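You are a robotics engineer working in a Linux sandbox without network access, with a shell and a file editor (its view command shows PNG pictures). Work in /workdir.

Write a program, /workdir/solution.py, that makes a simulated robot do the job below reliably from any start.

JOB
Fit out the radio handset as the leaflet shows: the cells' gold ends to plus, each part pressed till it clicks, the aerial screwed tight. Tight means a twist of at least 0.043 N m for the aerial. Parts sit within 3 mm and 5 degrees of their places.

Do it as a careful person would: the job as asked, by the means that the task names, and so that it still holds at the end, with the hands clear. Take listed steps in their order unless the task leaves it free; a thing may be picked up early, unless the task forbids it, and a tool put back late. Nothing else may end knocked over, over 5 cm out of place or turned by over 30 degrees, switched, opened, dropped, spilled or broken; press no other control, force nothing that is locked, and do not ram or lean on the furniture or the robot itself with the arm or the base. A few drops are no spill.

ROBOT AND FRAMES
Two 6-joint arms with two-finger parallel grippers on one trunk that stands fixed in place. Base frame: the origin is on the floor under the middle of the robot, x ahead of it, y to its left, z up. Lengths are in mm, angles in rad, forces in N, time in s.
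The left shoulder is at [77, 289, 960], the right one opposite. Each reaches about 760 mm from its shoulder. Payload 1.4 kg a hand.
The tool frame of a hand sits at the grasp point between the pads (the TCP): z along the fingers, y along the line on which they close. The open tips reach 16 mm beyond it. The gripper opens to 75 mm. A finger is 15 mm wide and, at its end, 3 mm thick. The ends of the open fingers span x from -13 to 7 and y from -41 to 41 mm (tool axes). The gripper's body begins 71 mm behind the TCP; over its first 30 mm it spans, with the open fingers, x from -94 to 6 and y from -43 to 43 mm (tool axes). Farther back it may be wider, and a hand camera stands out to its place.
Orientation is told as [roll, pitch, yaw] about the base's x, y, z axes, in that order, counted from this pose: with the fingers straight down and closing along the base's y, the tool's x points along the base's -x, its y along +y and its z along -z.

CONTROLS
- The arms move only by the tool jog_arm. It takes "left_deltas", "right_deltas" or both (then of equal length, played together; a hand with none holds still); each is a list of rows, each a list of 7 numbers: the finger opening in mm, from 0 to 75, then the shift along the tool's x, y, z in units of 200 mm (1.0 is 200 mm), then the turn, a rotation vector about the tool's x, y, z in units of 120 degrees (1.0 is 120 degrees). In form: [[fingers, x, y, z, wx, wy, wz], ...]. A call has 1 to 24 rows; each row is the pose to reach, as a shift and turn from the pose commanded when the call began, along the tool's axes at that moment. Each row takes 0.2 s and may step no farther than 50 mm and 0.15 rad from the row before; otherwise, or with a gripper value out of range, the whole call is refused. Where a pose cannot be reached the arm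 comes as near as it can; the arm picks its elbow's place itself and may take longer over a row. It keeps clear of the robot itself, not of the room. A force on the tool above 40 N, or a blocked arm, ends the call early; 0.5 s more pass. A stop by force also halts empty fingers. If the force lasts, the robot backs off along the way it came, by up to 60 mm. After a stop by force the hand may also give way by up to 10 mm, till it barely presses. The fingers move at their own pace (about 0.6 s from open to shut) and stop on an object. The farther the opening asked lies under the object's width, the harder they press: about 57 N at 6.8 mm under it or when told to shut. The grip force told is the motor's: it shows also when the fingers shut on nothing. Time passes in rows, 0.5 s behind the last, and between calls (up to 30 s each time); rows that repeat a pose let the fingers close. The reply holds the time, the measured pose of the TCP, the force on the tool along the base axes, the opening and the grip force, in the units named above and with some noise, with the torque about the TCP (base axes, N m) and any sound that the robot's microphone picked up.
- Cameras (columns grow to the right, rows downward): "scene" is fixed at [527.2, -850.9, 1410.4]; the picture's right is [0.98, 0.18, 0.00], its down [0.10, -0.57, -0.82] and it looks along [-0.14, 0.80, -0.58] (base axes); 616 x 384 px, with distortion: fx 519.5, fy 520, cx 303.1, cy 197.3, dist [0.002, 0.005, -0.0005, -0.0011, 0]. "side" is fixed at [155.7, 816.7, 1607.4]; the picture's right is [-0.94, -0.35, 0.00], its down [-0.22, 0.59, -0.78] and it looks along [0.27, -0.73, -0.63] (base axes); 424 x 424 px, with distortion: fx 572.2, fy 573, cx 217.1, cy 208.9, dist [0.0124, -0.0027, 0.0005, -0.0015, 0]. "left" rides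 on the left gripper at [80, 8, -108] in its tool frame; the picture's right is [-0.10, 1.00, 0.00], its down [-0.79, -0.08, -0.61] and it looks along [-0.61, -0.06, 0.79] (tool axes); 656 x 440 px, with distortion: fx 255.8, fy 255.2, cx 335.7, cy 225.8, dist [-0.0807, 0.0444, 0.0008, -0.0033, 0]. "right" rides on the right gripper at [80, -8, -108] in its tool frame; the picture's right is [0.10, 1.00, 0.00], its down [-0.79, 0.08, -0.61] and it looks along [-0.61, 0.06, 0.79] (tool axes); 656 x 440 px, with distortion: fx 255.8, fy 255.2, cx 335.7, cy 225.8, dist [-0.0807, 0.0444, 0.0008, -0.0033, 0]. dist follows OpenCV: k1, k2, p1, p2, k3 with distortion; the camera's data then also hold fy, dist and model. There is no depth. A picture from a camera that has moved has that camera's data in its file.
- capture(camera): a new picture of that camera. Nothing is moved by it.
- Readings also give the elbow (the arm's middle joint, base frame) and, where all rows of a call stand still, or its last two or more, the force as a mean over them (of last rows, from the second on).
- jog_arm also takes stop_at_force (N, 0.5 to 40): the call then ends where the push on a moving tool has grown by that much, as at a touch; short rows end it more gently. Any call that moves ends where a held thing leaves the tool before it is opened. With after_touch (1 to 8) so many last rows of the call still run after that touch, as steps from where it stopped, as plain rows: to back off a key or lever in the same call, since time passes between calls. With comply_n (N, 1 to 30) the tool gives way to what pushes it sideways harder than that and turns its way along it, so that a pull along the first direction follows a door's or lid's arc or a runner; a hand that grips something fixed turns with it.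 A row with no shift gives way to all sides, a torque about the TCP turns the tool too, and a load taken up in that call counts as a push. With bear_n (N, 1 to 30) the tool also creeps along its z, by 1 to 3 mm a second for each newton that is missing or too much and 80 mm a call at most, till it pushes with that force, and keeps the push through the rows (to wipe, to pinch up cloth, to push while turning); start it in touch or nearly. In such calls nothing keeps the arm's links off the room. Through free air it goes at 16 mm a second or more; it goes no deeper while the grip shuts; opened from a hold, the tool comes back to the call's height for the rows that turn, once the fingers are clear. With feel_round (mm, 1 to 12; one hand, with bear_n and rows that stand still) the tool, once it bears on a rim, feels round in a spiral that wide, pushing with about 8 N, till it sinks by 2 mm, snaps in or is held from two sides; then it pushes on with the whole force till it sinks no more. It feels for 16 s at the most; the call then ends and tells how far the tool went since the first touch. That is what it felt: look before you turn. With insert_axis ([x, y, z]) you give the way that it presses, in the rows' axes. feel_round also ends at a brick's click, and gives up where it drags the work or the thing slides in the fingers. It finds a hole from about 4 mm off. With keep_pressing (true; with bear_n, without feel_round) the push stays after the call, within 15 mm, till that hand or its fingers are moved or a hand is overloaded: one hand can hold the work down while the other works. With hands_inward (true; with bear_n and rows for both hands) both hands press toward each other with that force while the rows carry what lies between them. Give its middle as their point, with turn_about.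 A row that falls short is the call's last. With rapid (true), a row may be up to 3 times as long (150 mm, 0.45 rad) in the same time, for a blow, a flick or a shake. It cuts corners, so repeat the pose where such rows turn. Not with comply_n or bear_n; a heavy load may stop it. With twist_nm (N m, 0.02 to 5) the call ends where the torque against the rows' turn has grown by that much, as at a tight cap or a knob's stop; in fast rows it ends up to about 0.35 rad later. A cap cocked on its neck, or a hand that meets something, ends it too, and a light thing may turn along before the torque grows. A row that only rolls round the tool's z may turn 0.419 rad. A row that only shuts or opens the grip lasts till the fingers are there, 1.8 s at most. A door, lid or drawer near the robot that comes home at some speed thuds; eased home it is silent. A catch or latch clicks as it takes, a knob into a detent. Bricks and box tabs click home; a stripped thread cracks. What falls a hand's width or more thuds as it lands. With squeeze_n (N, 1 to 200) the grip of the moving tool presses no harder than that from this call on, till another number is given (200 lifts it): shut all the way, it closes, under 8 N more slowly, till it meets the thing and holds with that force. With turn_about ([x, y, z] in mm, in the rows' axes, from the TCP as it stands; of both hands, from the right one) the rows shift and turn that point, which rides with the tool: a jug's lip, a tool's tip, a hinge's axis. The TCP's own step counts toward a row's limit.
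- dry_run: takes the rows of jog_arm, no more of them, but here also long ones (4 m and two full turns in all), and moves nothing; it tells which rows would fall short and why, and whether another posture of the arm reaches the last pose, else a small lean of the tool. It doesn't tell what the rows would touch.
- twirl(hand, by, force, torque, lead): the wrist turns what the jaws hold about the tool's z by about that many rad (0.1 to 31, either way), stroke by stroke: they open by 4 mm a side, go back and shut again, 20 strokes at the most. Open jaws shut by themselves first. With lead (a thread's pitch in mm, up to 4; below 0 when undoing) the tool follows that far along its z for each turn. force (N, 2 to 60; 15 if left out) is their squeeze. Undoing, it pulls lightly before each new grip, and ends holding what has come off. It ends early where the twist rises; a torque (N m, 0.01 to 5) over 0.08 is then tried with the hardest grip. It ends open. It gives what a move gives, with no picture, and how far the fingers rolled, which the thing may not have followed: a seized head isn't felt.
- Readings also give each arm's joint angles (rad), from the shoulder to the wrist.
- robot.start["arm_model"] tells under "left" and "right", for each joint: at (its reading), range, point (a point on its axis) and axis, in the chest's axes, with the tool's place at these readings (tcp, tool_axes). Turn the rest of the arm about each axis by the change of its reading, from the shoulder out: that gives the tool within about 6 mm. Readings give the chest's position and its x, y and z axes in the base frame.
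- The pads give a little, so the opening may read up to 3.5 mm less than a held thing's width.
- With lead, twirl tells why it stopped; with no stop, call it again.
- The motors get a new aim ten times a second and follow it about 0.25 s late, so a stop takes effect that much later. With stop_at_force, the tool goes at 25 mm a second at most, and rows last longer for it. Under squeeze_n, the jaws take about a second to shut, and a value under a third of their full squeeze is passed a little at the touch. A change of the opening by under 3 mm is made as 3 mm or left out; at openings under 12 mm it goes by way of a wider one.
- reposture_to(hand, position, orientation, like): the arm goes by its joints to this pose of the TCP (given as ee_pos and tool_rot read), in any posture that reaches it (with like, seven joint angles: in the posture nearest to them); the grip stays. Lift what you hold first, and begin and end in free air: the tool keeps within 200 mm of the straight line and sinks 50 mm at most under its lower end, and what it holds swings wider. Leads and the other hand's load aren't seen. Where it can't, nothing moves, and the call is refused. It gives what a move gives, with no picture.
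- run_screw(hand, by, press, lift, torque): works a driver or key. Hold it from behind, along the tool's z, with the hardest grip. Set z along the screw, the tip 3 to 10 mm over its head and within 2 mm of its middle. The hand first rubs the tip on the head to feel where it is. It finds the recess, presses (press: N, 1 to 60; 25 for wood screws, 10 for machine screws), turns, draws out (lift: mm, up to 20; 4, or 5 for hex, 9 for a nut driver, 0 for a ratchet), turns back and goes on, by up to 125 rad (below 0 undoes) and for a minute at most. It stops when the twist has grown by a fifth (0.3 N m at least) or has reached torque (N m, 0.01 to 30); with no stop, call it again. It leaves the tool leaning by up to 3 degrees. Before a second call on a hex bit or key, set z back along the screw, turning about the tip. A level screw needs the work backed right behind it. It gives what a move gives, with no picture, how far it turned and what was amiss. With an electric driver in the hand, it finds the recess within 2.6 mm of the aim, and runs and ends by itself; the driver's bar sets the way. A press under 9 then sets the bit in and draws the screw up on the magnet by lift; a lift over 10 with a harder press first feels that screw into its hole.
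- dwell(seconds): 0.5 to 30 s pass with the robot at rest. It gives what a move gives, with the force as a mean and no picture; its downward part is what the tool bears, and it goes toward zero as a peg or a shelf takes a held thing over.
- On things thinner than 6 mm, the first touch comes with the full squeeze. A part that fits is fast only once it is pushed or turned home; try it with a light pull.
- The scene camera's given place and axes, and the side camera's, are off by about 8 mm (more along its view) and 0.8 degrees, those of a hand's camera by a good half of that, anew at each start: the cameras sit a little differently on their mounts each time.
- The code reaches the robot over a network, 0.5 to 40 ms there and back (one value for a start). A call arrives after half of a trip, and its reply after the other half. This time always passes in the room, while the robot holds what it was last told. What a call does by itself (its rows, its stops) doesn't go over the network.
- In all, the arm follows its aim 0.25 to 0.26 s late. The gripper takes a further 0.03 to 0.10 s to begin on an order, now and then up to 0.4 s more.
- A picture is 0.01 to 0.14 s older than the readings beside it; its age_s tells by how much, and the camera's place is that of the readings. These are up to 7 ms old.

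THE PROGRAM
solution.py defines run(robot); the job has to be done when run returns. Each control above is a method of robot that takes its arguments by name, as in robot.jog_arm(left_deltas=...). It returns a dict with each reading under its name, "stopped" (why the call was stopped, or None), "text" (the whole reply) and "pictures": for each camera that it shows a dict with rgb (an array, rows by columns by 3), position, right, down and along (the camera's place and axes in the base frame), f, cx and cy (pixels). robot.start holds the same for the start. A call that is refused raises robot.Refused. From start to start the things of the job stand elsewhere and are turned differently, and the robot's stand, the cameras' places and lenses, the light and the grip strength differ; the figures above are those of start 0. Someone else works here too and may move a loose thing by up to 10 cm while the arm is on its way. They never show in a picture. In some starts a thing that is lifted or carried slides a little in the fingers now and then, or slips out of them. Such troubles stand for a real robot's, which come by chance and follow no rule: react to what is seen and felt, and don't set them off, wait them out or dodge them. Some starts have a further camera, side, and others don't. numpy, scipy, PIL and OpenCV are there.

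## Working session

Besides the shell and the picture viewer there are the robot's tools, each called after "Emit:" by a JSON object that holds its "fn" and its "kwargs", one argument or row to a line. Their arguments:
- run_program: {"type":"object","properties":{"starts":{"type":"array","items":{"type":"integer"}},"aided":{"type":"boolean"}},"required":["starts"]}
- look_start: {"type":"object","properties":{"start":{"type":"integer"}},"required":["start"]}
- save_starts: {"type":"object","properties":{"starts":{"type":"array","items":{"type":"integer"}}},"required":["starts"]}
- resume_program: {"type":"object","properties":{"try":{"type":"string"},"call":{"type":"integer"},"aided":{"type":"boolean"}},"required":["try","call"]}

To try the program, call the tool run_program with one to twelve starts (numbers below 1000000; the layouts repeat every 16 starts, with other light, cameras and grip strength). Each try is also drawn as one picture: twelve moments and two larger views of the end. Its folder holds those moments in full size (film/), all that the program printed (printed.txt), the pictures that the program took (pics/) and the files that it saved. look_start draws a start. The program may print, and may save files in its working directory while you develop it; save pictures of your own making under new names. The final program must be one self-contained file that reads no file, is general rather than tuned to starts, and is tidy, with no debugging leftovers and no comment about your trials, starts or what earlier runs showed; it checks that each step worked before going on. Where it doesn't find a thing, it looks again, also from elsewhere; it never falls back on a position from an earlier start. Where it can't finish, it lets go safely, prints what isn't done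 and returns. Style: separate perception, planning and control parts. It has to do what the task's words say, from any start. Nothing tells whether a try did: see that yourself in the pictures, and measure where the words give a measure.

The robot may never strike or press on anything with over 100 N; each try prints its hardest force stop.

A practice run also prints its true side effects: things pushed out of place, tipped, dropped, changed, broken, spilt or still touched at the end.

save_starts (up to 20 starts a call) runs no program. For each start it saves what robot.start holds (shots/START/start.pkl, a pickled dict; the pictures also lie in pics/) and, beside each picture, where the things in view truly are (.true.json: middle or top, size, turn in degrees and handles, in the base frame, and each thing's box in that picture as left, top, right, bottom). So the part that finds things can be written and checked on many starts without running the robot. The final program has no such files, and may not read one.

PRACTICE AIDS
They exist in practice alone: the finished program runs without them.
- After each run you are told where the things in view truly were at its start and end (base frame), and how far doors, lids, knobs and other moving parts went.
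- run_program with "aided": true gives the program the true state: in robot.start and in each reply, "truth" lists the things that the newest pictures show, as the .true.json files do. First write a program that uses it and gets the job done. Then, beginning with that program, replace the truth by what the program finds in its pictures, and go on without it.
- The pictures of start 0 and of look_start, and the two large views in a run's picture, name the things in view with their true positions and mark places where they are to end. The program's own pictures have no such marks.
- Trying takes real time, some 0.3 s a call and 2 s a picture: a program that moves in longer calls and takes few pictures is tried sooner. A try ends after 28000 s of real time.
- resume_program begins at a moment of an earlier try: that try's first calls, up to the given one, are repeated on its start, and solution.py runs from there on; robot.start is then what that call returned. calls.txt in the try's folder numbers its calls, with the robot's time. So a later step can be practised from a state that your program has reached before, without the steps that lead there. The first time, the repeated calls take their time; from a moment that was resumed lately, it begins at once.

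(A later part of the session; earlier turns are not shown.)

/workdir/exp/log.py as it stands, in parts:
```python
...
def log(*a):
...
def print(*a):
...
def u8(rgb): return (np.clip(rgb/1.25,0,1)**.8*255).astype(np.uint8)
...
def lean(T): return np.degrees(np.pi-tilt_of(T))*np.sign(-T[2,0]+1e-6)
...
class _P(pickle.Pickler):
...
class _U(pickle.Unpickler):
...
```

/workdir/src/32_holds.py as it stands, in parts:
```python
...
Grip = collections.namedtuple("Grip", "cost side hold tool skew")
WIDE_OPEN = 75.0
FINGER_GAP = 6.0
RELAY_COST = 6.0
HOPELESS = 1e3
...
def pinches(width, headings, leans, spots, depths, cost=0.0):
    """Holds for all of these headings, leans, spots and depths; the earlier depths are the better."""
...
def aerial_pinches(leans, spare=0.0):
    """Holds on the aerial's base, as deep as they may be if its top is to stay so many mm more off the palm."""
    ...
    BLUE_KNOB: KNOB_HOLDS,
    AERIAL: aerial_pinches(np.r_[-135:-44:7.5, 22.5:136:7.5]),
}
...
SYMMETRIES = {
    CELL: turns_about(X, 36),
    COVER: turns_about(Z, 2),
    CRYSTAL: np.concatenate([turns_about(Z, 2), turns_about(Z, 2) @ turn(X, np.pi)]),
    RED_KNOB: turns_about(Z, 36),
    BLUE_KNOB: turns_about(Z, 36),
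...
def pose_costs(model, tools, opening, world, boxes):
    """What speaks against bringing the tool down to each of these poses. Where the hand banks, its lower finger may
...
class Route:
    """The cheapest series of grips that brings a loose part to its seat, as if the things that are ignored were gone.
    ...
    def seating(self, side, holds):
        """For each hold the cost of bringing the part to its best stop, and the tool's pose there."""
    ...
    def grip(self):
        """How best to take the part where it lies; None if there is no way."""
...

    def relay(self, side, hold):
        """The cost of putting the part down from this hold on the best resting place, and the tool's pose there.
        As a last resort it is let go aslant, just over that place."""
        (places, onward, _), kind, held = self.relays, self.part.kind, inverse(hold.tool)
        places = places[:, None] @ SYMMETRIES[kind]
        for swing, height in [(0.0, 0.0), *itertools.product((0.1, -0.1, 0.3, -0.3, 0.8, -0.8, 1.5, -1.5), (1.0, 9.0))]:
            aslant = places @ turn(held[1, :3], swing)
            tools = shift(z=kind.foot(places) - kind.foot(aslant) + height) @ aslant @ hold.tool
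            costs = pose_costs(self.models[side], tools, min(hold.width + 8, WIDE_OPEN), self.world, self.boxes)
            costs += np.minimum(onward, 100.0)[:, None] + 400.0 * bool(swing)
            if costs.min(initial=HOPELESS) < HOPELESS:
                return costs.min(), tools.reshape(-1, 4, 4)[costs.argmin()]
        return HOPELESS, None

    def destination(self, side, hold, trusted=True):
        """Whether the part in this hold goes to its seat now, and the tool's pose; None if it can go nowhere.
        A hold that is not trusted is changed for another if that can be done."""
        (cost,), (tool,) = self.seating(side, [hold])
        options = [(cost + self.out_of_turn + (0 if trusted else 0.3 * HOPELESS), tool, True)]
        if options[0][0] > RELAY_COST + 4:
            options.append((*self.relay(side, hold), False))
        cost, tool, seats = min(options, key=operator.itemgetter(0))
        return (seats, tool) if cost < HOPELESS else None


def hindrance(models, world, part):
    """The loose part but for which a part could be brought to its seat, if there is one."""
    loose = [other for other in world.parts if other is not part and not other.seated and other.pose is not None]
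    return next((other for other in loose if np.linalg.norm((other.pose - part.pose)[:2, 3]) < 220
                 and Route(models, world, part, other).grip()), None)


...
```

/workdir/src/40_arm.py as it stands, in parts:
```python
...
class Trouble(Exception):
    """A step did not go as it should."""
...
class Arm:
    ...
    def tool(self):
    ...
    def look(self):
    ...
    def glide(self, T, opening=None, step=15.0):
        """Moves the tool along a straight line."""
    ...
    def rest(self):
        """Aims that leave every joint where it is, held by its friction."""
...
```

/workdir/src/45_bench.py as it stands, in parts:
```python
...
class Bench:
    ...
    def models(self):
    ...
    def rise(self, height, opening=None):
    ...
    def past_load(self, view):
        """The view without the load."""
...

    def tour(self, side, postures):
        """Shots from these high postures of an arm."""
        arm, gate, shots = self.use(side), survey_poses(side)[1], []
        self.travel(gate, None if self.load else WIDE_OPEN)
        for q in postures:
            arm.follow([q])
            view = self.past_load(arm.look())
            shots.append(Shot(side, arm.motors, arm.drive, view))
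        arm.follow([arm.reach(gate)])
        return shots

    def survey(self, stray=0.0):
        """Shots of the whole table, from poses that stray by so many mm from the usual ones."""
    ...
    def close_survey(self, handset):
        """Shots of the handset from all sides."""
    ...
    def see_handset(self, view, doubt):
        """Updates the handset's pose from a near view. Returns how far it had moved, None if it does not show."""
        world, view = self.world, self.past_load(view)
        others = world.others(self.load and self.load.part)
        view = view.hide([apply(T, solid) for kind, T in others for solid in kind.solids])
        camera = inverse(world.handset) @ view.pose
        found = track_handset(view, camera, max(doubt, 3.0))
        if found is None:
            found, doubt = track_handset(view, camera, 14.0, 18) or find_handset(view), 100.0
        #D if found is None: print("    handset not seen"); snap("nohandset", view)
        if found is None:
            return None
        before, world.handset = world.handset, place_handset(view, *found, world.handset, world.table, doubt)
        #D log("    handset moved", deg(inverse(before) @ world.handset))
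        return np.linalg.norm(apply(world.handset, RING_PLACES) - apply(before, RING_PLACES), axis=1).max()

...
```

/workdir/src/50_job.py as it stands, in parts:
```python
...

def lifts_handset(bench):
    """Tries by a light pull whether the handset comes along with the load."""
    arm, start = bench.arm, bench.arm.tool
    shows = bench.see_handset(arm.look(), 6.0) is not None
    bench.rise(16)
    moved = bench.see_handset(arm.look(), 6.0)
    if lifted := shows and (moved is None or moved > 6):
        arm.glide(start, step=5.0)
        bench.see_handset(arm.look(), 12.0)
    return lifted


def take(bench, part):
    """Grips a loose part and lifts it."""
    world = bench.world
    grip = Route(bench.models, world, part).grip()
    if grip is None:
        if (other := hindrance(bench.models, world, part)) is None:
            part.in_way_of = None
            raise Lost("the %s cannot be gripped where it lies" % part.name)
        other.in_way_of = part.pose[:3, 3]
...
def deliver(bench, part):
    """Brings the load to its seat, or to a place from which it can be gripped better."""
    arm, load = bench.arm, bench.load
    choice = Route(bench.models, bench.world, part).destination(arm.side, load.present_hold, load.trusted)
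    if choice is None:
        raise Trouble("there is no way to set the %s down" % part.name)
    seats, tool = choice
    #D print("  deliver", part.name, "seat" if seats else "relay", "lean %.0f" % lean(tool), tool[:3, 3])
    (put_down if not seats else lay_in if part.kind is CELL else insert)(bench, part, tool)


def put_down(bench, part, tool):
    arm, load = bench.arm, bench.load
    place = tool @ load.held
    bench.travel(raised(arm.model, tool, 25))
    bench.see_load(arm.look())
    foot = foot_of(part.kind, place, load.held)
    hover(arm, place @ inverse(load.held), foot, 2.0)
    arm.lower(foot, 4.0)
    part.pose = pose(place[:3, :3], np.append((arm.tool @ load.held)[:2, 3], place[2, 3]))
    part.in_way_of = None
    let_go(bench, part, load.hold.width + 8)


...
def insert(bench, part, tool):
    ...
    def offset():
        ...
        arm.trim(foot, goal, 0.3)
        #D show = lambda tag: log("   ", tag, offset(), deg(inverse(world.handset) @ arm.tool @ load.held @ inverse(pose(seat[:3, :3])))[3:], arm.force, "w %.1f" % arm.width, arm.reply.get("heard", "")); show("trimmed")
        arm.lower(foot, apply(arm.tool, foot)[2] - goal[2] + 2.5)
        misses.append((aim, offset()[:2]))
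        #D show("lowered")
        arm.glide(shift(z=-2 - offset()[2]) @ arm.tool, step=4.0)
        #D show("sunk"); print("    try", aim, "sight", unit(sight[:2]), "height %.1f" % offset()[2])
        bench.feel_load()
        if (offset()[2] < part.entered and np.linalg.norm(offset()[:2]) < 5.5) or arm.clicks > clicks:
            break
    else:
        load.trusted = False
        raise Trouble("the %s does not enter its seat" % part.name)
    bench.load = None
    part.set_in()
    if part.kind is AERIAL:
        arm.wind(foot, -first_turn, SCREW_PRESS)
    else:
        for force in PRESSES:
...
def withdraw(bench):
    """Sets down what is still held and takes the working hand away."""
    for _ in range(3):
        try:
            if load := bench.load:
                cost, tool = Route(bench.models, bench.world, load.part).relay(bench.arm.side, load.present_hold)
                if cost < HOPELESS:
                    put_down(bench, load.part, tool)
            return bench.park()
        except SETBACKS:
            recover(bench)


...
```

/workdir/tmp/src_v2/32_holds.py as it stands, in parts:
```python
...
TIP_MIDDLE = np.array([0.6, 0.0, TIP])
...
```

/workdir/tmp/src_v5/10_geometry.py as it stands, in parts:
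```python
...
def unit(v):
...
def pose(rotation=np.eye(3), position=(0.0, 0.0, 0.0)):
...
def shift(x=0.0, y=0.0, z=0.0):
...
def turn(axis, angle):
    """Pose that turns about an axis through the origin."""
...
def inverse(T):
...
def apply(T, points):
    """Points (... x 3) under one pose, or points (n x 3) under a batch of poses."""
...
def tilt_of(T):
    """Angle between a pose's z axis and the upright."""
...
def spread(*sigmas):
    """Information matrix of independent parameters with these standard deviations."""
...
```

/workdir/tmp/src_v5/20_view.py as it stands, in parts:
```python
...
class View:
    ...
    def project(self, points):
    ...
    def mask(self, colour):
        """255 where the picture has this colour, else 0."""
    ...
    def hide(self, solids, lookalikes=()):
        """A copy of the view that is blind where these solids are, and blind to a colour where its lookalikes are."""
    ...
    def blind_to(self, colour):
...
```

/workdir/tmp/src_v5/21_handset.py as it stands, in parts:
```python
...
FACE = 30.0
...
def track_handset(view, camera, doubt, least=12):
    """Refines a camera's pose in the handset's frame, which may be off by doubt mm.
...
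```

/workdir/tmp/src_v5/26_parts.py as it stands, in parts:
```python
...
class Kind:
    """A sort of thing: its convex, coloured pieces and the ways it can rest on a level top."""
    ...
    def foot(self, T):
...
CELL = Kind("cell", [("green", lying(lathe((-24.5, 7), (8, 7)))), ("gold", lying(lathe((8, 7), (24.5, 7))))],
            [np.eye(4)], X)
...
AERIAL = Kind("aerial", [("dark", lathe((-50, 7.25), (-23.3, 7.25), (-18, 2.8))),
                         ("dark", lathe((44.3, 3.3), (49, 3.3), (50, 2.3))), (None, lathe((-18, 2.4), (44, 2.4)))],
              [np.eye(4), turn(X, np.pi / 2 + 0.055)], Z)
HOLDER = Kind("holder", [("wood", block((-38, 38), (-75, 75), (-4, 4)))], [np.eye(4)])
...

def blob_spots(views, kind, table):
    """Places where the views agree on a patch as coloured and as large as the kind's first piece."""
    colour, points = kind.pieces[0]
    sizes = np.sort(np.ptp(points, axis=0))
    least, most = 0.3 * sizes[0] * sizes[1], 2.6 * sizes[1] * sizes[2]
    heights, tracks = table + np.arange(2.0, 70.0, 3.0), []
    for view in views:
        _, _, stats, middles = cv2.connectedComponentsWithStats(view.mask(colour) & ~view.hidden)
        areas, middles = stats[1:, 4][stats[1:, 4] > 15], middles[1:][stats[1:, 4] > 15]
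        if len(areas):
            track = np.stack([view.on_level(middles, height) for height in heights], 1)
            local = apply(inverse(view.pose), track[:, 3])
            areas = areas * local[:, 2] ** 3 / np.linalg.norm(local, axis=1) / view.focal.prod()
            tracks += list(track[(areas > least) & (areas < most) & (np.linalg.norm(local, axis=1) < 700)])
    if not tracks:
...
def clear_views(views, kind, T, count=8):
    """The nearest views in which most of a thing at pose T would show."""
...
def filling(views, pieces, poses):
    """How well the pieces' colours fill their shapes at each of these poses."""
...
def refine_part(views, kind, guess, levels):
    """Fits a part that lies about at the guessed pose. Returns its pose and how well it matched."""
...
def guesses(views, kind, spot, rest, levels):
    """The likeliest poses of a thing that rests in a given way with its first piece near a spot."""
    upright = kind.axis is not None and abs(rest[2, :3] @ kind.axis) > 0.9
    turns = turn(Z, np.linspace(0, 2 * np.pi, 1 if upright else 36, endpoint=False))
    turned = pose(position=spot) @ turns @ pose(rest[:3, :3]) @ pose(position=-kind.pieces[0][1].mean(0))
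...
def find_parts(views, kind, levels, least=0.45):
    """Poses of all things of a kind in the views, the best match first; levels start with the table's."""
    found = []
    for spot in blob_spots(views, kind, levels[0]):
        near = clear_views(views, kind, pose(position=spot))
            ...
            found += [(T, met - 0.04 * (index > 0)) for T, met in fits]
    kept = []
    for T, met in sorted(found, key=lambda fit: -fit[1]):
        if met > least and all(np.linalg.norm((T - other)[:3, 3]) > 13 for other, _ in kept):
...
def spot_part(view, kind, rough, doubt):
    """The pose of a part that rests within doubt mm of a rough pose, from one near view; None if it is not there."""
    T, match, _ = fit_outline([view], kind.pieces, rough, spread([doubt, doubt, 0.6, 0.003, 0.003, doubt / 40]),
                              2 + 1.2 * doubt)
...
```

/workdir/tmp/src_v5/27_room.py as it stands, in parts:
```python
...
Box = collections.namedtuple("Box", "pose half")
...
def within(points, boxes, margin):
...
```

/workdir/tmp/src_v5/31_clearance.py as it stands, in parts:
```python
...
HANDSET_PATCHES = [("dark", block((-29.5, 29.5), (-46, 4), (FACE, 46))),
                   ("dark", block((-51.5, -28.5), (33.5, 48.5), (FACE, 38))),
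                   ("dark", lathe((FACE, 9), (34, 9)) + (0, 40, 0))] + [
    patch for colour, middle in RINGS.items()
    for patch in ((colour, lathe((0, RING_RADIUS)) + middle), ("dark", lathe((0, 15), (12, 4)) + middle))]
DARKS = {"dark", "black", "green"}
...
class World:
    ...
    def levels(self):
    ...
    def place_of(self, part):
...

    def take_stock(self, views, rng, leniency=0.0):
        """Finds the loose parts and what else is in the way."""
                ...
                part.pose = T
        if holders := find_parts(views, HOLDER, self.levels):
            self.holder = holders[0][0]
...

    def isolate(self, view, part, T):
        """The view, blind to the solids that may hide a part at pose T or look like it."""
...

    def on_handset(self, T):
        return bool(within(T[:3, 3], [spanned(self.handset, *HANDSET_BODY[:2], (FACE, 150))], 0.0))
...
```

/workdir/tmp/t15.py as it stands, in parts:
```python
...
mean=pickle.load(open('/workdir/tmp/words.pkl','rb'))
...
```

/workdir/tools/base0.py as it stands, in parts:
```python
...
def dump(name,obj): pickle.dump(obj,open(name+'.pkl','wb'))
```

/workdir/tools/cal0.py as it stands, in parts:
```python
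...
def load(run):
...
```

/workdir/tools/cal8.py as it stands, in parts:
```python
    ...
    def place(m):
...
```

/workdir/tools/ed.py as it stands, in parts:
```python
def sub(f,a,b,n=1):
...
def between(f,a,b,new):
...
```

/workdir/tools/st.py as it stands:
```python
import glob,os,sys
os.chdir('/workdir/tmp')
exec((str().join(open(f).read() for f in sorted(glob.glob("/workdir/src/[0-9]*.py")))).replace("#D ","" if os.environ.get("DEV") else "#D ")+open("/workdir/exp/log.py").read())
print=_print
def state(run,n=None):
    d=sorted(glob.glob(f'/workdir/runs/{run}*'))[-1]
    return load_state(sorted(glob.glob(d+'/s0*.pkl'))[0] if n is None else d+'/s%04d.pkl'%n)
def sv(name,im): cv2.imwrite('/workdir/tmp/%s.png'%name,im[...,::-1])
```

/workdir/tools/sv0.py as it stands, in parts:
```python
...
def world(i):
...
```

View /workdir/tmp/a.png

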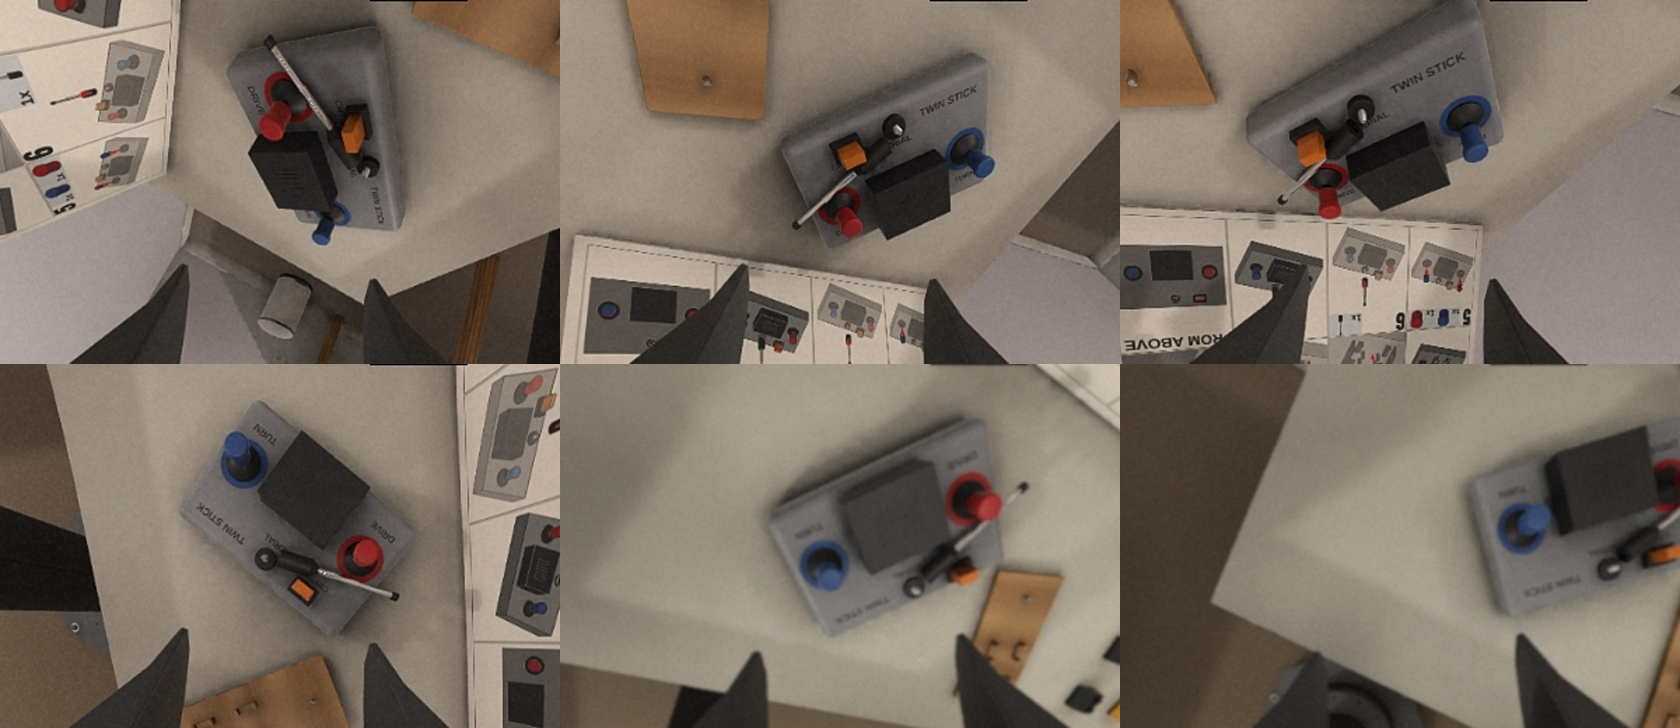

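```bash
cd /workdir && cat > tmp/e.py <<'E'
exec(open('/workdir/tools/ed.py').read())
between('50_job.py','def lifts_handset(bench):','def take(','''def lifts_handset(bench):
    """Tries by a light pull whether the handset comes along with the load, and if so sets it down again."""
    arm, start = bench.arm, bench.arm.tool
    before = inverse(bench.world.handset) @ start @ arm.model.mount
    bench.rise(18)
    found, tips = track_handset(bench.past_parts(arm.look()), before, 6.0), apply(inverse(arm.model.mount), TIP_MIDDLE)
    #D log("    pull", found and apply(found[0], tips) - apply(before, tips), (arm.tool - start)[:3, 3], arm.force)
    if lifted := found is not None and (apply(found[0], tips) - apply(before, tips))[2] < 6.0:
        arm.glide(bench.world.handset @ found[0] @ inverse(arm.model.mount), step=5.0)
        bench.see_handset(arm.look(), 12.0)
    return lifted


''')
sub('50_job.py','''        if (offset()[2] < part.entered and np.linalg.norm(offset()[:2]) < 5.5) or arm.clicks > clicks:
            break
''','''        entered = offset()[2] < part.entered and np.linalg.norm(offset()[:2]) < 5.5
        if entered or arm.clicks > clicks or lifts_handset(bench):
            break
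''')
sub('45_bench.py','''    def tour(self''','''    def past_parts(self, view):
        """The view without any of the parts."""
        others = self.world.others(self.load and self.load.part)
        return self.past_load(view).hide([apply(T, solid) for kind, T in others for solid in kind.solids])

    def tour(self''')
sub('45_bench.py','''        world, view = self.world, self.past_load(view)
        others = world.others(self.load and self.load.part)
        view = view.hide([apply(T, solid) for kind, T in others for solid in kind.solids])
''','''        world, view = self.world, self.past_parts(view)
''')
sub('26_parts.py','spread([doubt, doubt, 0.6, 0.003','spread([doubt, doubt, 0.25, 0.003')
between('32_holds.py','    def relay(self, side, hold):','def hindrance(','''    def relay(self, side, hold):
        """How best to put the part down from this hold; None if there is no way. As a last resort it is let go
        aslant, or a little over the table."""
        (rests, onward, _), kind = self.relays, self.part.kind
        rests = rests[:, None] @ SYMMETRIES[kind]
        for swing, height in itertools.product((0.0, 0.1, -0.1, 0.3, -0.3, 0.8, -0.8, 1.5, -1.5), (0.0, 4.0, 9.0)):
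            aslant = rests @ turn(hold.tool[:3, 1], swing)
            tools = shift(z=kind.foot(rests) - kind.foot(aslant) + height) @ aslant @ hold.tool
            costs = pose_costs(self.models[side], tools, min(hold.width + 8, WIDE_OPEN), self.world, self.boxes)
            costs += np.minimum(onward, 100.0)[:, None] + 400.0 * bool(swing or height)
            if costs.min(initial=HOPELESS) < HOPELESS:
                best = np.unravel_index(costs.argmin(), costs.shape)
                return Goal(costs[best], tools[best], rests[best])
        return None

    def destination(self, side, hold, trusted=True):
        """Where the part in this hold goes now; None if it can go nowhere. A hold that is not trusted is changed
        for another if that can be done."""
        (cost,), (tool,) = self.seating(side, [hold])
        goal = Goal(cost + self.out_of_turn + (0 if trusted else 0.3 * HOPELESS), tool, None)
        if goal.cost > RELAY_COST + 4 and (relay := self.relay(side, hold)) and relay.cost < goal.cost:
            return relay
        return goal if goal.cost < HOPELESS else None


''')
sub('32_holds.py','WIDE_OPEN = 75.0','''# where the tool takes a part, and the pose in which that comes to rest there; without one it goes into its seat
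Goal = collections.namedtuple("Goal", "cost tool rest")
WIDE_OPEN = 75.0''')
between('50_job.py','    choice = Route(','    arm, load = bench.arm, bench.load\n    place = tool @ load.held','''    goal = Route(bench.models, bench.world, part).destination(arm.side, load.present_hold, load.trusted)
    if goal is None:
        raise Trouble("there is no way to set the %s down" % part.name)
    #D print("  deliver", part.name, "seat" if goal.rest is None else "relay", "lean %.0f" % lean(goal.tool), goal.tool[:3, 3], "cost %.0f" % goal.cost)
    if goal.rest is not None:
        put_down(bench, part, goal.tool, goal.rest)
    else:
        (lay_in if part.kind is CELL else insert)(bench, part, goal.tool)


def put_down(bench, part, tool, rest):
''')
sub('50_job.py','pose(place[:3, :3], np.append((arm.tool @ load.held)[:2, 3], place[2, 3]))','pose(rest[:3, :3], np.append((arm.tool @ load.held)[:2, 3], rest[2, 3]))')
sub('50_job.py','''                cost, tool = Route(bench.models, bench.world, load.part).relay(bench.arm.side, load.present_hold)
                if cost < HOPELESS:
                    put_down(bench, load.part, tool)
''','''                if goal := Route(bench.models, bench.world, load.part).relay(bench.arm.side, load.present_hold):
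                    put_down(bench, load.part, goal.tool, goal.rest)
''')
E
python3 tmp/e.py; grep -n "relay(\|destination(" tools/*.py
cat > tmp/h.py <<'E'
def hook(b):
    shots=b.survey(0.0)+b.close_survey(b.world.handset)
    for s in shots: s.view._tints={}
    _P(open('shots.pkl','wb')).dump(shots); return True
E
tools/rs.sh 049_start37 432 tmp/h.py
```

```text
tools/mc.py:32:            o.in_way_of=p.pose[:3,3]; r=Route(m,w,o); h=r.grip(); d=h and r.destination(h.side,h.hold); o.in_way_of=None
tools/pl0.py:10:            c,side,hold,T,sk=g; dst=r.destination(side,hold)
2534 solution.py
```

Emit:
{"fn": "resume_program", "kwargs": {
  "try": "049_start37",
  "call": 432
}}

```text
start 37: the program ran to its end; ended at 988 s after 69 calls; force stops 0; side effects: none; picture: runs/050_start37/film.png
truly, at the start (base frame, mm): radio handset middle [522.0, -74.0, 767.0], turned 138.0 degrees; green cell middle [580.0, -223.0, 747.0], turned 60.0 degrees; green cell middle [495.0, 74.0, 747.0], turned 86.0 degrees; cell cover middle [351.0, -141.0, 752.0], turned -96.0 degrees; crystal middle [367.0, 20.0, 744.0], turned -94.0 degrees; red stick knob middle [351.0, -52.0, 750.0], turned 26.0 degrees; blue stick knob middle [434.0, 84.0, 750.0], turned 114.0 degrees; aerial middle [497.0, -245.0, 798.0], turned -76.0 degrees; cell holder middle [446.0, -258.0, 750.0], turned -76.0 degrees; black two-by-two sloped brick middle [405.0, -425.0, 752.0], turned 94.0 degrees; black two-by-two sloped brick middle [480.0, -425.0, 752.0], turned 97.0 degrees
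truly, at the end (base frame, mm): radio handset middle [501.0, -90.0, 767.0], turned 133.0 degrees; green cell middle [527.0, -65.0, 781.0], turned 131.0 degrees; green cell middle [505.0, -86.0, 781.0], turned 134.0 degrees; cell cover middle [516.0, -75.0, 782.0], turned -46.0 degrees; crystal middle [499.0, -147.0, 782.0], turned 133.0 degrees; red stick knob middle [548.0, -128.0, 794.0], turned 51.0 degrees; blue stick knob middle [465.0, -41.0, 794.0], turned 102.0 degrees; aerial middle [529.0, -141.0, 777.0], turned -116.0 degrees; cell holder middle [444.0, -258.0, 750.0], turned -76.0 degrees; black two-by-two sloped brick middle [405.0, -425.0, 752.0], turned 94.0 degrees; black two-by-two sloped brick middle [480.0, -425.0, 752.0], turned 97.0 degrees; red two-by-two sloped brick middle [555.0, -425.0, 752.0], turned -90.0 degrees; leaflet middle [740.0, -111.0, 873.0], turned -91.0 degrees; yellow two-by-two sloped brick middle [405.0, -515.0, 752.0], turned 87.0 degrees; red two-by-two sloped brick middle [480.0, -515.0, 752.0], turned 92.0 degrees; grey two-by-four building plate middle [555.0, -515.0, 745.0], turned -82.0 degrees
```

```bash
cd /workdir && cat > tmp/t2.py <<'E'
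exec(open('/workdir/tools/st.py').read())
b=state('049_start37',432); w=b.world; shots=_U(open('/workdir/runs/050_start37/shots.pkl','rb')).load()
p=w.parts[6]; print(p.seated,p.attempts); p.seated=False
solids=[apply(w.handset,pts) for _,pts in HANDSET_PATCHES]+[apply(T,s) for k,T in w.others(p) for s in k.solids]
for n in (12,28):
    views=[s.view.hide(solids) for s in shots[:n]]
    t=time.time(); sp=blob_spots(views,AERIAL,w.table); print([s for s in sp if np.linalg.norm(s-w.handset[:3,3])<150],time.time()-t)
    f=find_parts(views,AERIAL,(*w.levels,w.table+FACE),0.2); print([(T[:3,3],T[:3,2],round(m,2)) for T,m in f],time.time()-t)
ims=[]
for v in views[12:28:2]:
    im=u8(v.rgb/v.white); im[(v.mask('dark')>0)&(v.hidden==0)]=(255,0,0); c=v.project(w.handset[:3,3]+30*Z).astype(int); im=cv2.copyMakeBorder(im,100,100,100,100,0)[c[1]:c[1]+200,c[0]:c[0]+200]; ims.append(cv2.resize(im,None,fx=2,fy=2))
sv('a',np.vstack([np.hstack(ims[:4]),np.hstack(ims[4:])]))
E
python3 tmp/t2.py
```

```text
False 2
[array([ 503.8, -126.4,  762.2]), array([491.2, -42.4, 766.4])] 0.09978771209716797
[(array([ 676.7, -230.2,  784.1]), array([-0.0,  1.0, -0.0]), np.float64(0.21))] 2.5447261333465576
[array([ 499.6, -125.0,  766.5]), array([485.9, -49.1, 772.9]), array([ 536.8, -105.8,  769.4]), array([503.9, -37.7, 763.4]), array([534.9, -41.0, 742.4]), array([536.8, -54.8, 767.8]), array([545.9, -55.0, 740.8])] 0.1663496494293213
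[] 6.30015754699707
```

View /workdir/tmp/a.png

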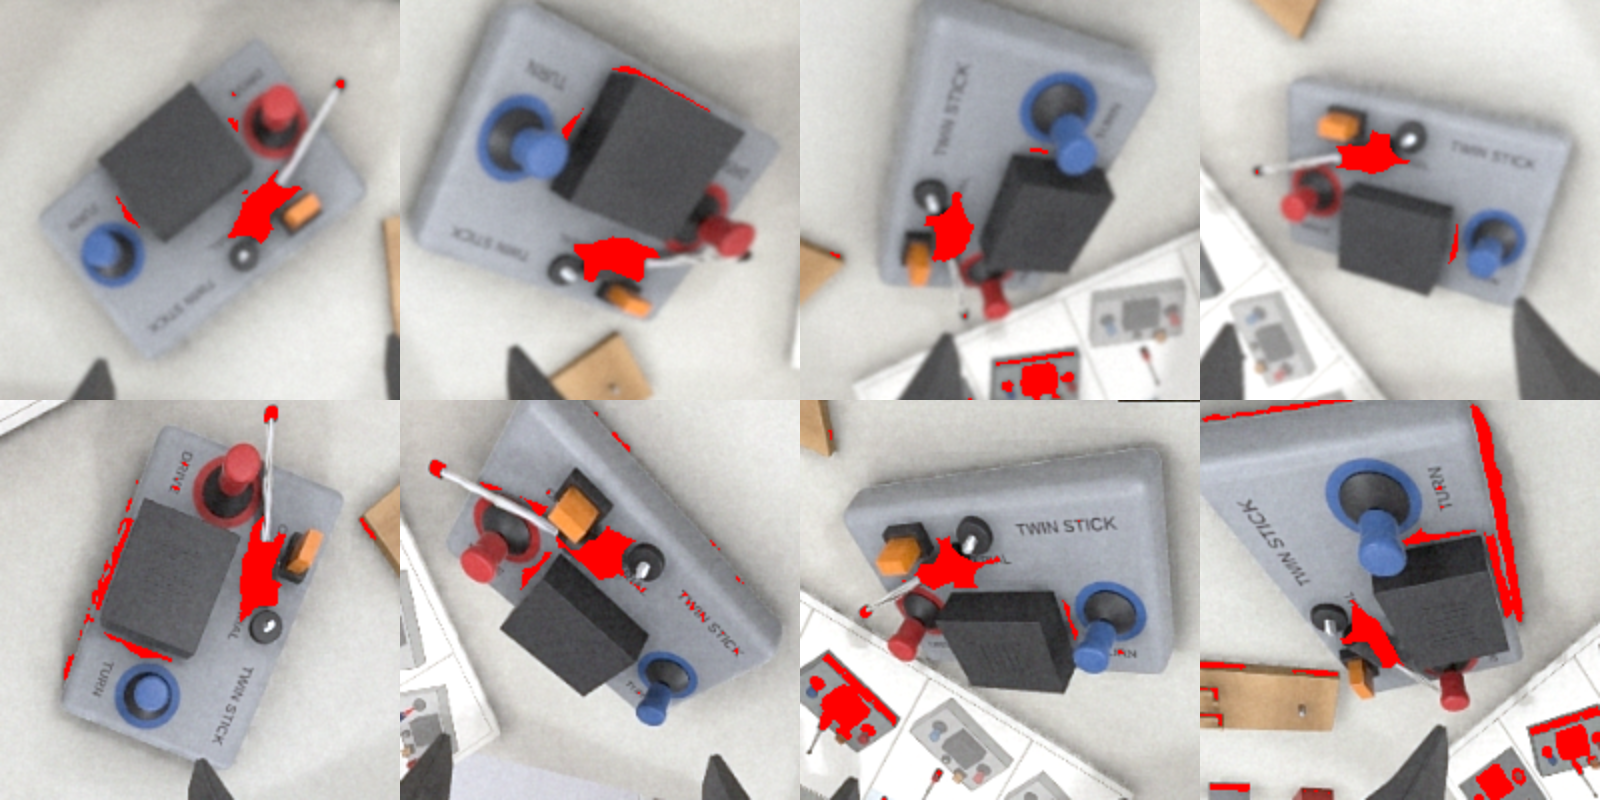

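```bash
cd /workdir && cat > tmp/e.py <<'E'
exec(open('/workdir/tools/ed.py').read())
sub('26_parts.py','1 if upright else 36, endpoint','1 if upright else 144 if kind is AERIAL else 36, endpoint')
sub('26_parts.py','view.mask(colour) & ~view.hidden','view.mask(colour) & ~view.blind_to(colour)')
E
python3 tmp/e.py; cat > tmp/t2.py <<'E'
exec(open('/workdir/tools/st.py').read())
b=state('049_start37',432); w=b.world; shots=_U(open('/workdir/runs/050_start37/shots.pkl','rb')).load()
p=w.parts[6]; p.seated=False
solids=[apply(w.handset,pts) for _,pts in HANDSET_PATCHES]+[apply(T,s) for k,T in w.others(p) for s in k.solids]
lv=(*w.levels,w.table+FACE)
for n in (12,28):
    views=[s.view.hide(solids) for s in shots[:n]]
    t=time.time(); sp=[s for s in blob_spots(views,AERIAL,w.table) if np.linalg.norm(s-w.handset[:3,3])<150]
    near=clear_views(views,AERIAL,pose(position=sp[0])); print(len(near))
    for g in guesses(near,AERIAL,sp[0],AERIAL.rests[1],lv):
        print('guess',g[:3,3],g[:3,2],filling(near,AERIAL.pieces,g[None]),len(clear_views(views,AERIAL,g)))
        T,m=refine_part(views,AERIAL,g,lv); print(T[:3,3],T[:3,2]*100,m)
    f=find_parts(views,AERIAL,lv,0.2); print([(T[:3,3],T[:3,2],round(m,2)) for T,m in f],time.time()-t)
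E
python3 tmp/t2.py
```

```text
5
guess [ 528.6 -112.0  751.4] [ 0.8  0.6 -0.1] [1.0] 0
[ 528.6 -112.0  751.4] [81.8 57.3 -5.5] 0.0
guess [ 517.1 -100.8  773.4] [ 0.5  0.8 -0.1] [1.0] 0
[ 517.1 -100.8  773.4] [53.6 84.2 -5.5] 0.0
[] 3.5627787113189697
8
guess [491.4 -98.1 773.4] [-0.2  1.0 -0.1] [1.0] 4
[493.6 -99.7 773.4] [-30.2  95.2  -5.5] -0.1566265060240964
[(array([ 436.7, -411.7,  743.2]), array([ 1.0,  0.0, -0.1]), np.float64(0.2))] 8.841224670410156
```

```bash
cd /workdir && cat > tmp/t2.py <<'E'
exec(open('/workdir/tools/st.py').read())
b=state('049_start37',432); w=b.world; shots=_U(open('/workdir/runs/050_start37/shots.pkl','rb')).load()
p=w.parts[6]; p.seated=False
solids=[apply(w.handset,pts) for _,pts in HANDSET_PATCHES]+[apply(T,s) for k,T in w.others(p) for s in k.solids]
lv=w.levels
TIPK=Kind('t',AERIAL.pieces[1:2],[np.eye(4)])
for n in (12,28):
    views=[s.view.hide(solids) for s in shots[:n]]
    t=time.time(); sp=blob_spots(views,AERIAL,w.table); tp=blob_spots(views,TIPK,w.table); print(len(sp),len(tp),time.time()-t)
    for a in sp:
        for c in tp:
            if abs(np.linalg.norm(a-c)-82)<12:
                a2=np.append(a[:2],w.table+7.25+30*w.on_handset(shift(*a[:2],800)))
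                z=unit(c-a2); g=pose(Rotation.align_vectors([z],[Z])[0].as_matrix(),c-47*z)
                f=filling(clear_views(views,AERIAL,g),AERIAL.pieces,g[None]) if clear_views(views,AERIAL,g) else 0
                T,m=refine_part(views,AERIAL,g,lv)
                if m>0.2 or w.on_handset(g): print(a,c,f,T[:3,3],T[:3,2]*100,round(m,2))
    print(time.time()-t)
E
python3 tmp/t2.py
```

```text
23 41 0.124664306640625
[ 503.8 -126.4  762.2] [491.2 -42.4 769.4] 0 [498.1 -88.8 772.3] [-14.8  98.7  -6.2] 0.0
[ 503.8 -126.4  762.2] [496.6 -47.4 759.8] [0.8] [500.7 -97.8 768.8] [ -2.7  98.3 -18.2] -0.2
[ 503.8 -126.4  762.2] [502.8 -37.0 764.8] 0 [503.3 -83.7 770.0] [ -1.1  99.4 -10.9] 0.0
0.47295451164245605
45 72 0.21648144721984863
[ 499.6 -125.0  766.5] [487.1 -48.6 772.2] [1.0] [ 496.6 -102.1  772.0] [-24.9  96.8  -3.1] -0.07
[ 499.6 -125.0  766.5] [ 571.0 -161.6  774.6] [0.6] [ 527.4 -140.2  773.4] [ 89.8 -44.0  -0.1] 0.43
[ 499.6 -125.0  766.5] [493.4 -51.3 760.3] [0.9] [500.2 -95.5 770.4] [-10.4  98.5 -13.6] -0.18
[ 499.6 -125.0  766.5] [503.9 -37.7 763.4] 0 [501.6 -84.3 769.4] [  4.9  99.1 -12.8] 0.0
[ 499.6 -125.0  766.5] [527.0 -43.5 773.5] 0 [512.1 -88.1 774.1] [31.9 94.8 -1.3] 0.0
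[485.9 -49.1 772.9] [ 535.2 -107.3  769.4] 0 [504.9 -71.5 772.6] [ 64.6 -76.0  -6.9] 0.0
[ 536.8 -105.8  769.4] [487.1 -48.6 772.2] 0 [517.9 -84.1 773.7] [-65.5  75.5  -3.2] 0.0
[ 536.8 -105.8  769.4] [493.4 -51.3 760.3] 0 [522.0 -87.3 769.8] [-61.0  76.6 -20.2] 0.0
[ 536.8 -105.8  769.4] [503.9 -37.7 763.4] 0 [524.1 -79.6 770.3] [-42.9  89.1 -14.7] 0.0
[503.9 -37.7 763.4] [ 564.2 -104.4  763.4] [0.2] [535.2 -71.5 767.6] [ 65.1 -75.4  -8.6] 0.0
[503.9 -37.7 763.4] [ 535.2 -107.3  769.4] 0 [516.0 -64.5 772.6] [ 40.9 -91.0  -6.9] 0.0
4.683821439743042
```

```bash
cd /workdir && cat > tmp/e.py <<'E'
exec(open('/workdir/tools/ed.py').read())
sub('26_parts.py','1 if upright else 144 if kind is AERIAL else 36, endpoint','1 if upright else 36, endpoint')
sub('26_parts.py','''def blob_spots(views, kind, table):
    """Places where the views agree on a patch as coloured and as large as the kind's first piece."""
    colour, points = kind.pieces[0]
''','''def blob_spots(views, piece, table):
    """Places where the views agree on a patch as coloured and as large as a piece."""
    colour, points = piece
''')
sub('26_parts.py','blob_spots(views, kind, levels[0])','blob_spots(views, kind.pieces[0], levels[0])')
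sub('26_parts.py','''              [np.eye(4), turn(X, np.pi / 2 + 0.055)], Z)''','''              [np.eye(4)], Z)''')
sub('26_parts.py','''    kept = []
    for T, met in sorted(found''','''    return distinct(found, least)


def find_fallen_aerial(views, levels, level_at, least):
    """As find_parts, for an aerial that lies or leans: its base and its tip are dark spots so far apart."""
    base_piece, tip_piece = AERIAL.pieces[:2]
    base_height, tip_height, found = base_piece[1][:, 2].mean(), tip_piece[1][:, 2].mean(), []
    for base, tip in itertools.product(*(blob_spots(views, piece, levels[0]) for piece in (base_piece, tip_piece))):
        way = tip - np.append(base[:2], level_at(base) + AERIAL.half[0])
        if abs(np.linalg.norm(way) - (tip_height - base_height)) < 14:
            lying = turn(unit(np.cross(Z, way)), np.arccos(unit(way)[2]))
            found.append(refine_part(views, AERIAL, pose(position=tip) @ lying @ shift(z=-tip_height), levels))
    return distinct(found, least)


def distinct(found, least):
    """Of poses with their matches those that match well enough and are not the same as a better one."""
    kept = []
    for T, met in sorted(found''')
between('31_clearance.py','    def take_stock(','        if holders :=','''    def level_at(self, point):
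        """The height of the top that lies under a point."""
        if self.on_handset(shift(*point[:2], self.table + 2 * FACE)):
            return self.table + FACE
        on_holder = self.holder is not None and within(point, [Box(self.holder, HOLDER.half + 200 * Z)], 0.0)
        return self.levels[int(on_holder)]

    def sightings(self, views, part, leniency):
        """Poses and matches of things like a part: first the plain ones, then those that may have merged with
        the handset's patches."""
        least = (0.45 if part.kind is CELL else 0.62) - leniency
        yield from find_parts(views, part.kind, self.levels, least)
        views = [view.hide([], self.lookalikes(part)) for view in views]
        yield from find_parts(views, part.kind, self.levels, least)
        if part.kind is AERIAL:
            yield from find_fallen_aerial(views, self.levels, self.level_at, 0.45 - 0.7 * leniency)

    def find_loose(self, views, parts, leniency):
        """Finds those of these like parts that are not seated. The nearer one is to be fitted first."""
        loose, found = [part for part in parts if not part.seated], []
        seats = [self.place_of(part) for part in parts if part.seated]
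        for T, _ in self.sightings(views, loose[0], leniency) if loose else ():
            #D log("  found", loose[0].kind.name, T[:3, 3], "tilt %.0f" % np.degrees(tilt_of(T)), "%.2f" % _)
            if all(np.linalg.norm((T - other)[:3, 3]) > 13 for other in seats + found):
                found.append(T)
            if len(found) == len(loose):
                break
        found.sort(key=lambda T: T[0, 3])
        found += [part.pose for part in loose if part.pose is not None and self.on_handset(part.pose)]
        for part, T in zip(loose, found + [None] * len(loose)):
            part.pose = T

    def take_stock(self, views, rng, leniency=0.0):
        """Finds the loose parts and what else is in the way."""
        for _, parts in itertools.groupby(self.parts, operator.attrgetter("kind")):
            self.find_loose(views, list(parts), leniency)
''')
between('31_clearance.py','    def isolate(','    def on_handset','''    def patches(self, part):
        """The coloured solids of the handset and of the other parts."""
        return ([(colour, apply(self.handset, points)) for colour, points in HANDSET_PATCHES]
                + [(colour, apply(T, points)) for kind, T in self.others(part) for colour, points in kind.pieces])

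    def lookalikes(self, part):
        """For each colour of a part the other solids that look like that."""
        return [(own, [points for colour, points in self.patches(part) if colour == own or {own, colour} <= DARKS])
                for own, _ in part.kind.pieces if own]

    def isolate(self, view, part, T):
        """The view, blind to the solids that may hide a part at pose T or look like it."""
        eye, foot = view.pose[:3, 3], part.kind.foot(T)
        before = [points for _, points in self.patches(part) if points[:, 2].max() > foot
                  and np.linalg.norm(points.mean(0) - eye) < np.linalg.norm(T[:3, 3] - eye)]
        return view.hide(before, self.lookalikes(part))

''')
sub('32_holds.py','''    AERIAL: aerial_pinches(np.r_[-135:-44:7.5, 22.5:136:7.5]),''','''    AERIAL: (aerial_pinches(np.r_[-135:-44:7.5, 22.5:136:7.5])
             + pinches(4.8, [0], np.r_[-120:-66:7.5, 67.5:136:7.5], [(0, 0, z) for z in (-8, 6, 20, 34)], [3, 1.5], 6.0)),''')
E
python3 tmp/e.py; cat > tmp/t2.py <<'E'
import os; os.environ['DEV']='1'
exec(open('/workdir/tools/st.py').read())
b=state('049_start37',432); w=b.world; shots=_U(open('/workdir/runs/050_start37/shots.pkl','rb')).load()
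p=w.parts[6]; p.seated=False
t=time.time(); w.take_stock([s.view for s in shots],b.rng,0.07); print(p.pose,time.time()-t,w.table)
g=Route(b.models,w,p).grip(); print(g and (g.cost,g.side,g.hold,lean(g.tool)),time.time()-t)
print(open('log.txt').read())
E
python3 tmp/t2.py
```

```text
None 10.378782987594604 737.4006209768652Traceback (most recent call last):
  File "/workdir/tmp/t2.py", line 6, in <module>
    g=Route(b.models,w,p).grip(); print(g and (g.cost,g.side,g.hold,lean(g.tool)),time.time()-t)
  File "<string>", line 1583, in grip
  File "<string>", line 1575, in grips
TypeError: 'NoneType' object is not subscriptable
```

```bash
cd /workdir && ls && wc -l src/* && cat tools/mk.sh && cat tmp/t2.py
```

```text
__pycache__
exp
pics
runs
shots
solution.py
src
start0
tmp
tools
    14 src/00_head.py
   162 src/10_geometry.py
   143 src/20_view.py
   163 src/21_handset.py
   109 src/23_outline.py
    24 src/24_hand.py
   137 src/25_calibration.py
   224 src/26_parts.py
    96 src/27_room.py
    54 src/30_survey.py
   259 src/31_clearance.py
   304 src/32_holds.py
   231 src/40_arm.py
   195 src/45_bench.py
   371 src/50_job.py
  2486 total
#!/bin/bash
# usage: mk.sh [dev [extra files...]]  -> solution.py
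cd /workdir
if [ "$1" = dev ]; then shift; cat src/[0-9]*.py exp/log.py "$@" | sed 's/#D //' > solution.py
else cat src/[0-9]*.py | grep -v '#D ' > solution.py; fi
python3 -m py_compile solution.py && wc -l solution.py
import os; os.environ['DEV']='1'
exec(open('/workdir/tools/st.py').read())
b=state('049_start37',432); w=b.world; shots=_U(open('/workdir/runs/050_start37/shots.pkl','rb')).load()
p=w.parts[6]; p.seated=False
t=time.time(); w.take_stock([s.view for s in shots],b.rng,0.07); print(p.pose,time.time()-t,w.table)
g=Route(b.models,w,p).grip(); print(g and (g.cost,g.side,g.hold,lean(g.tool)),time.time()-t)
print(open('log.txt').read())
```

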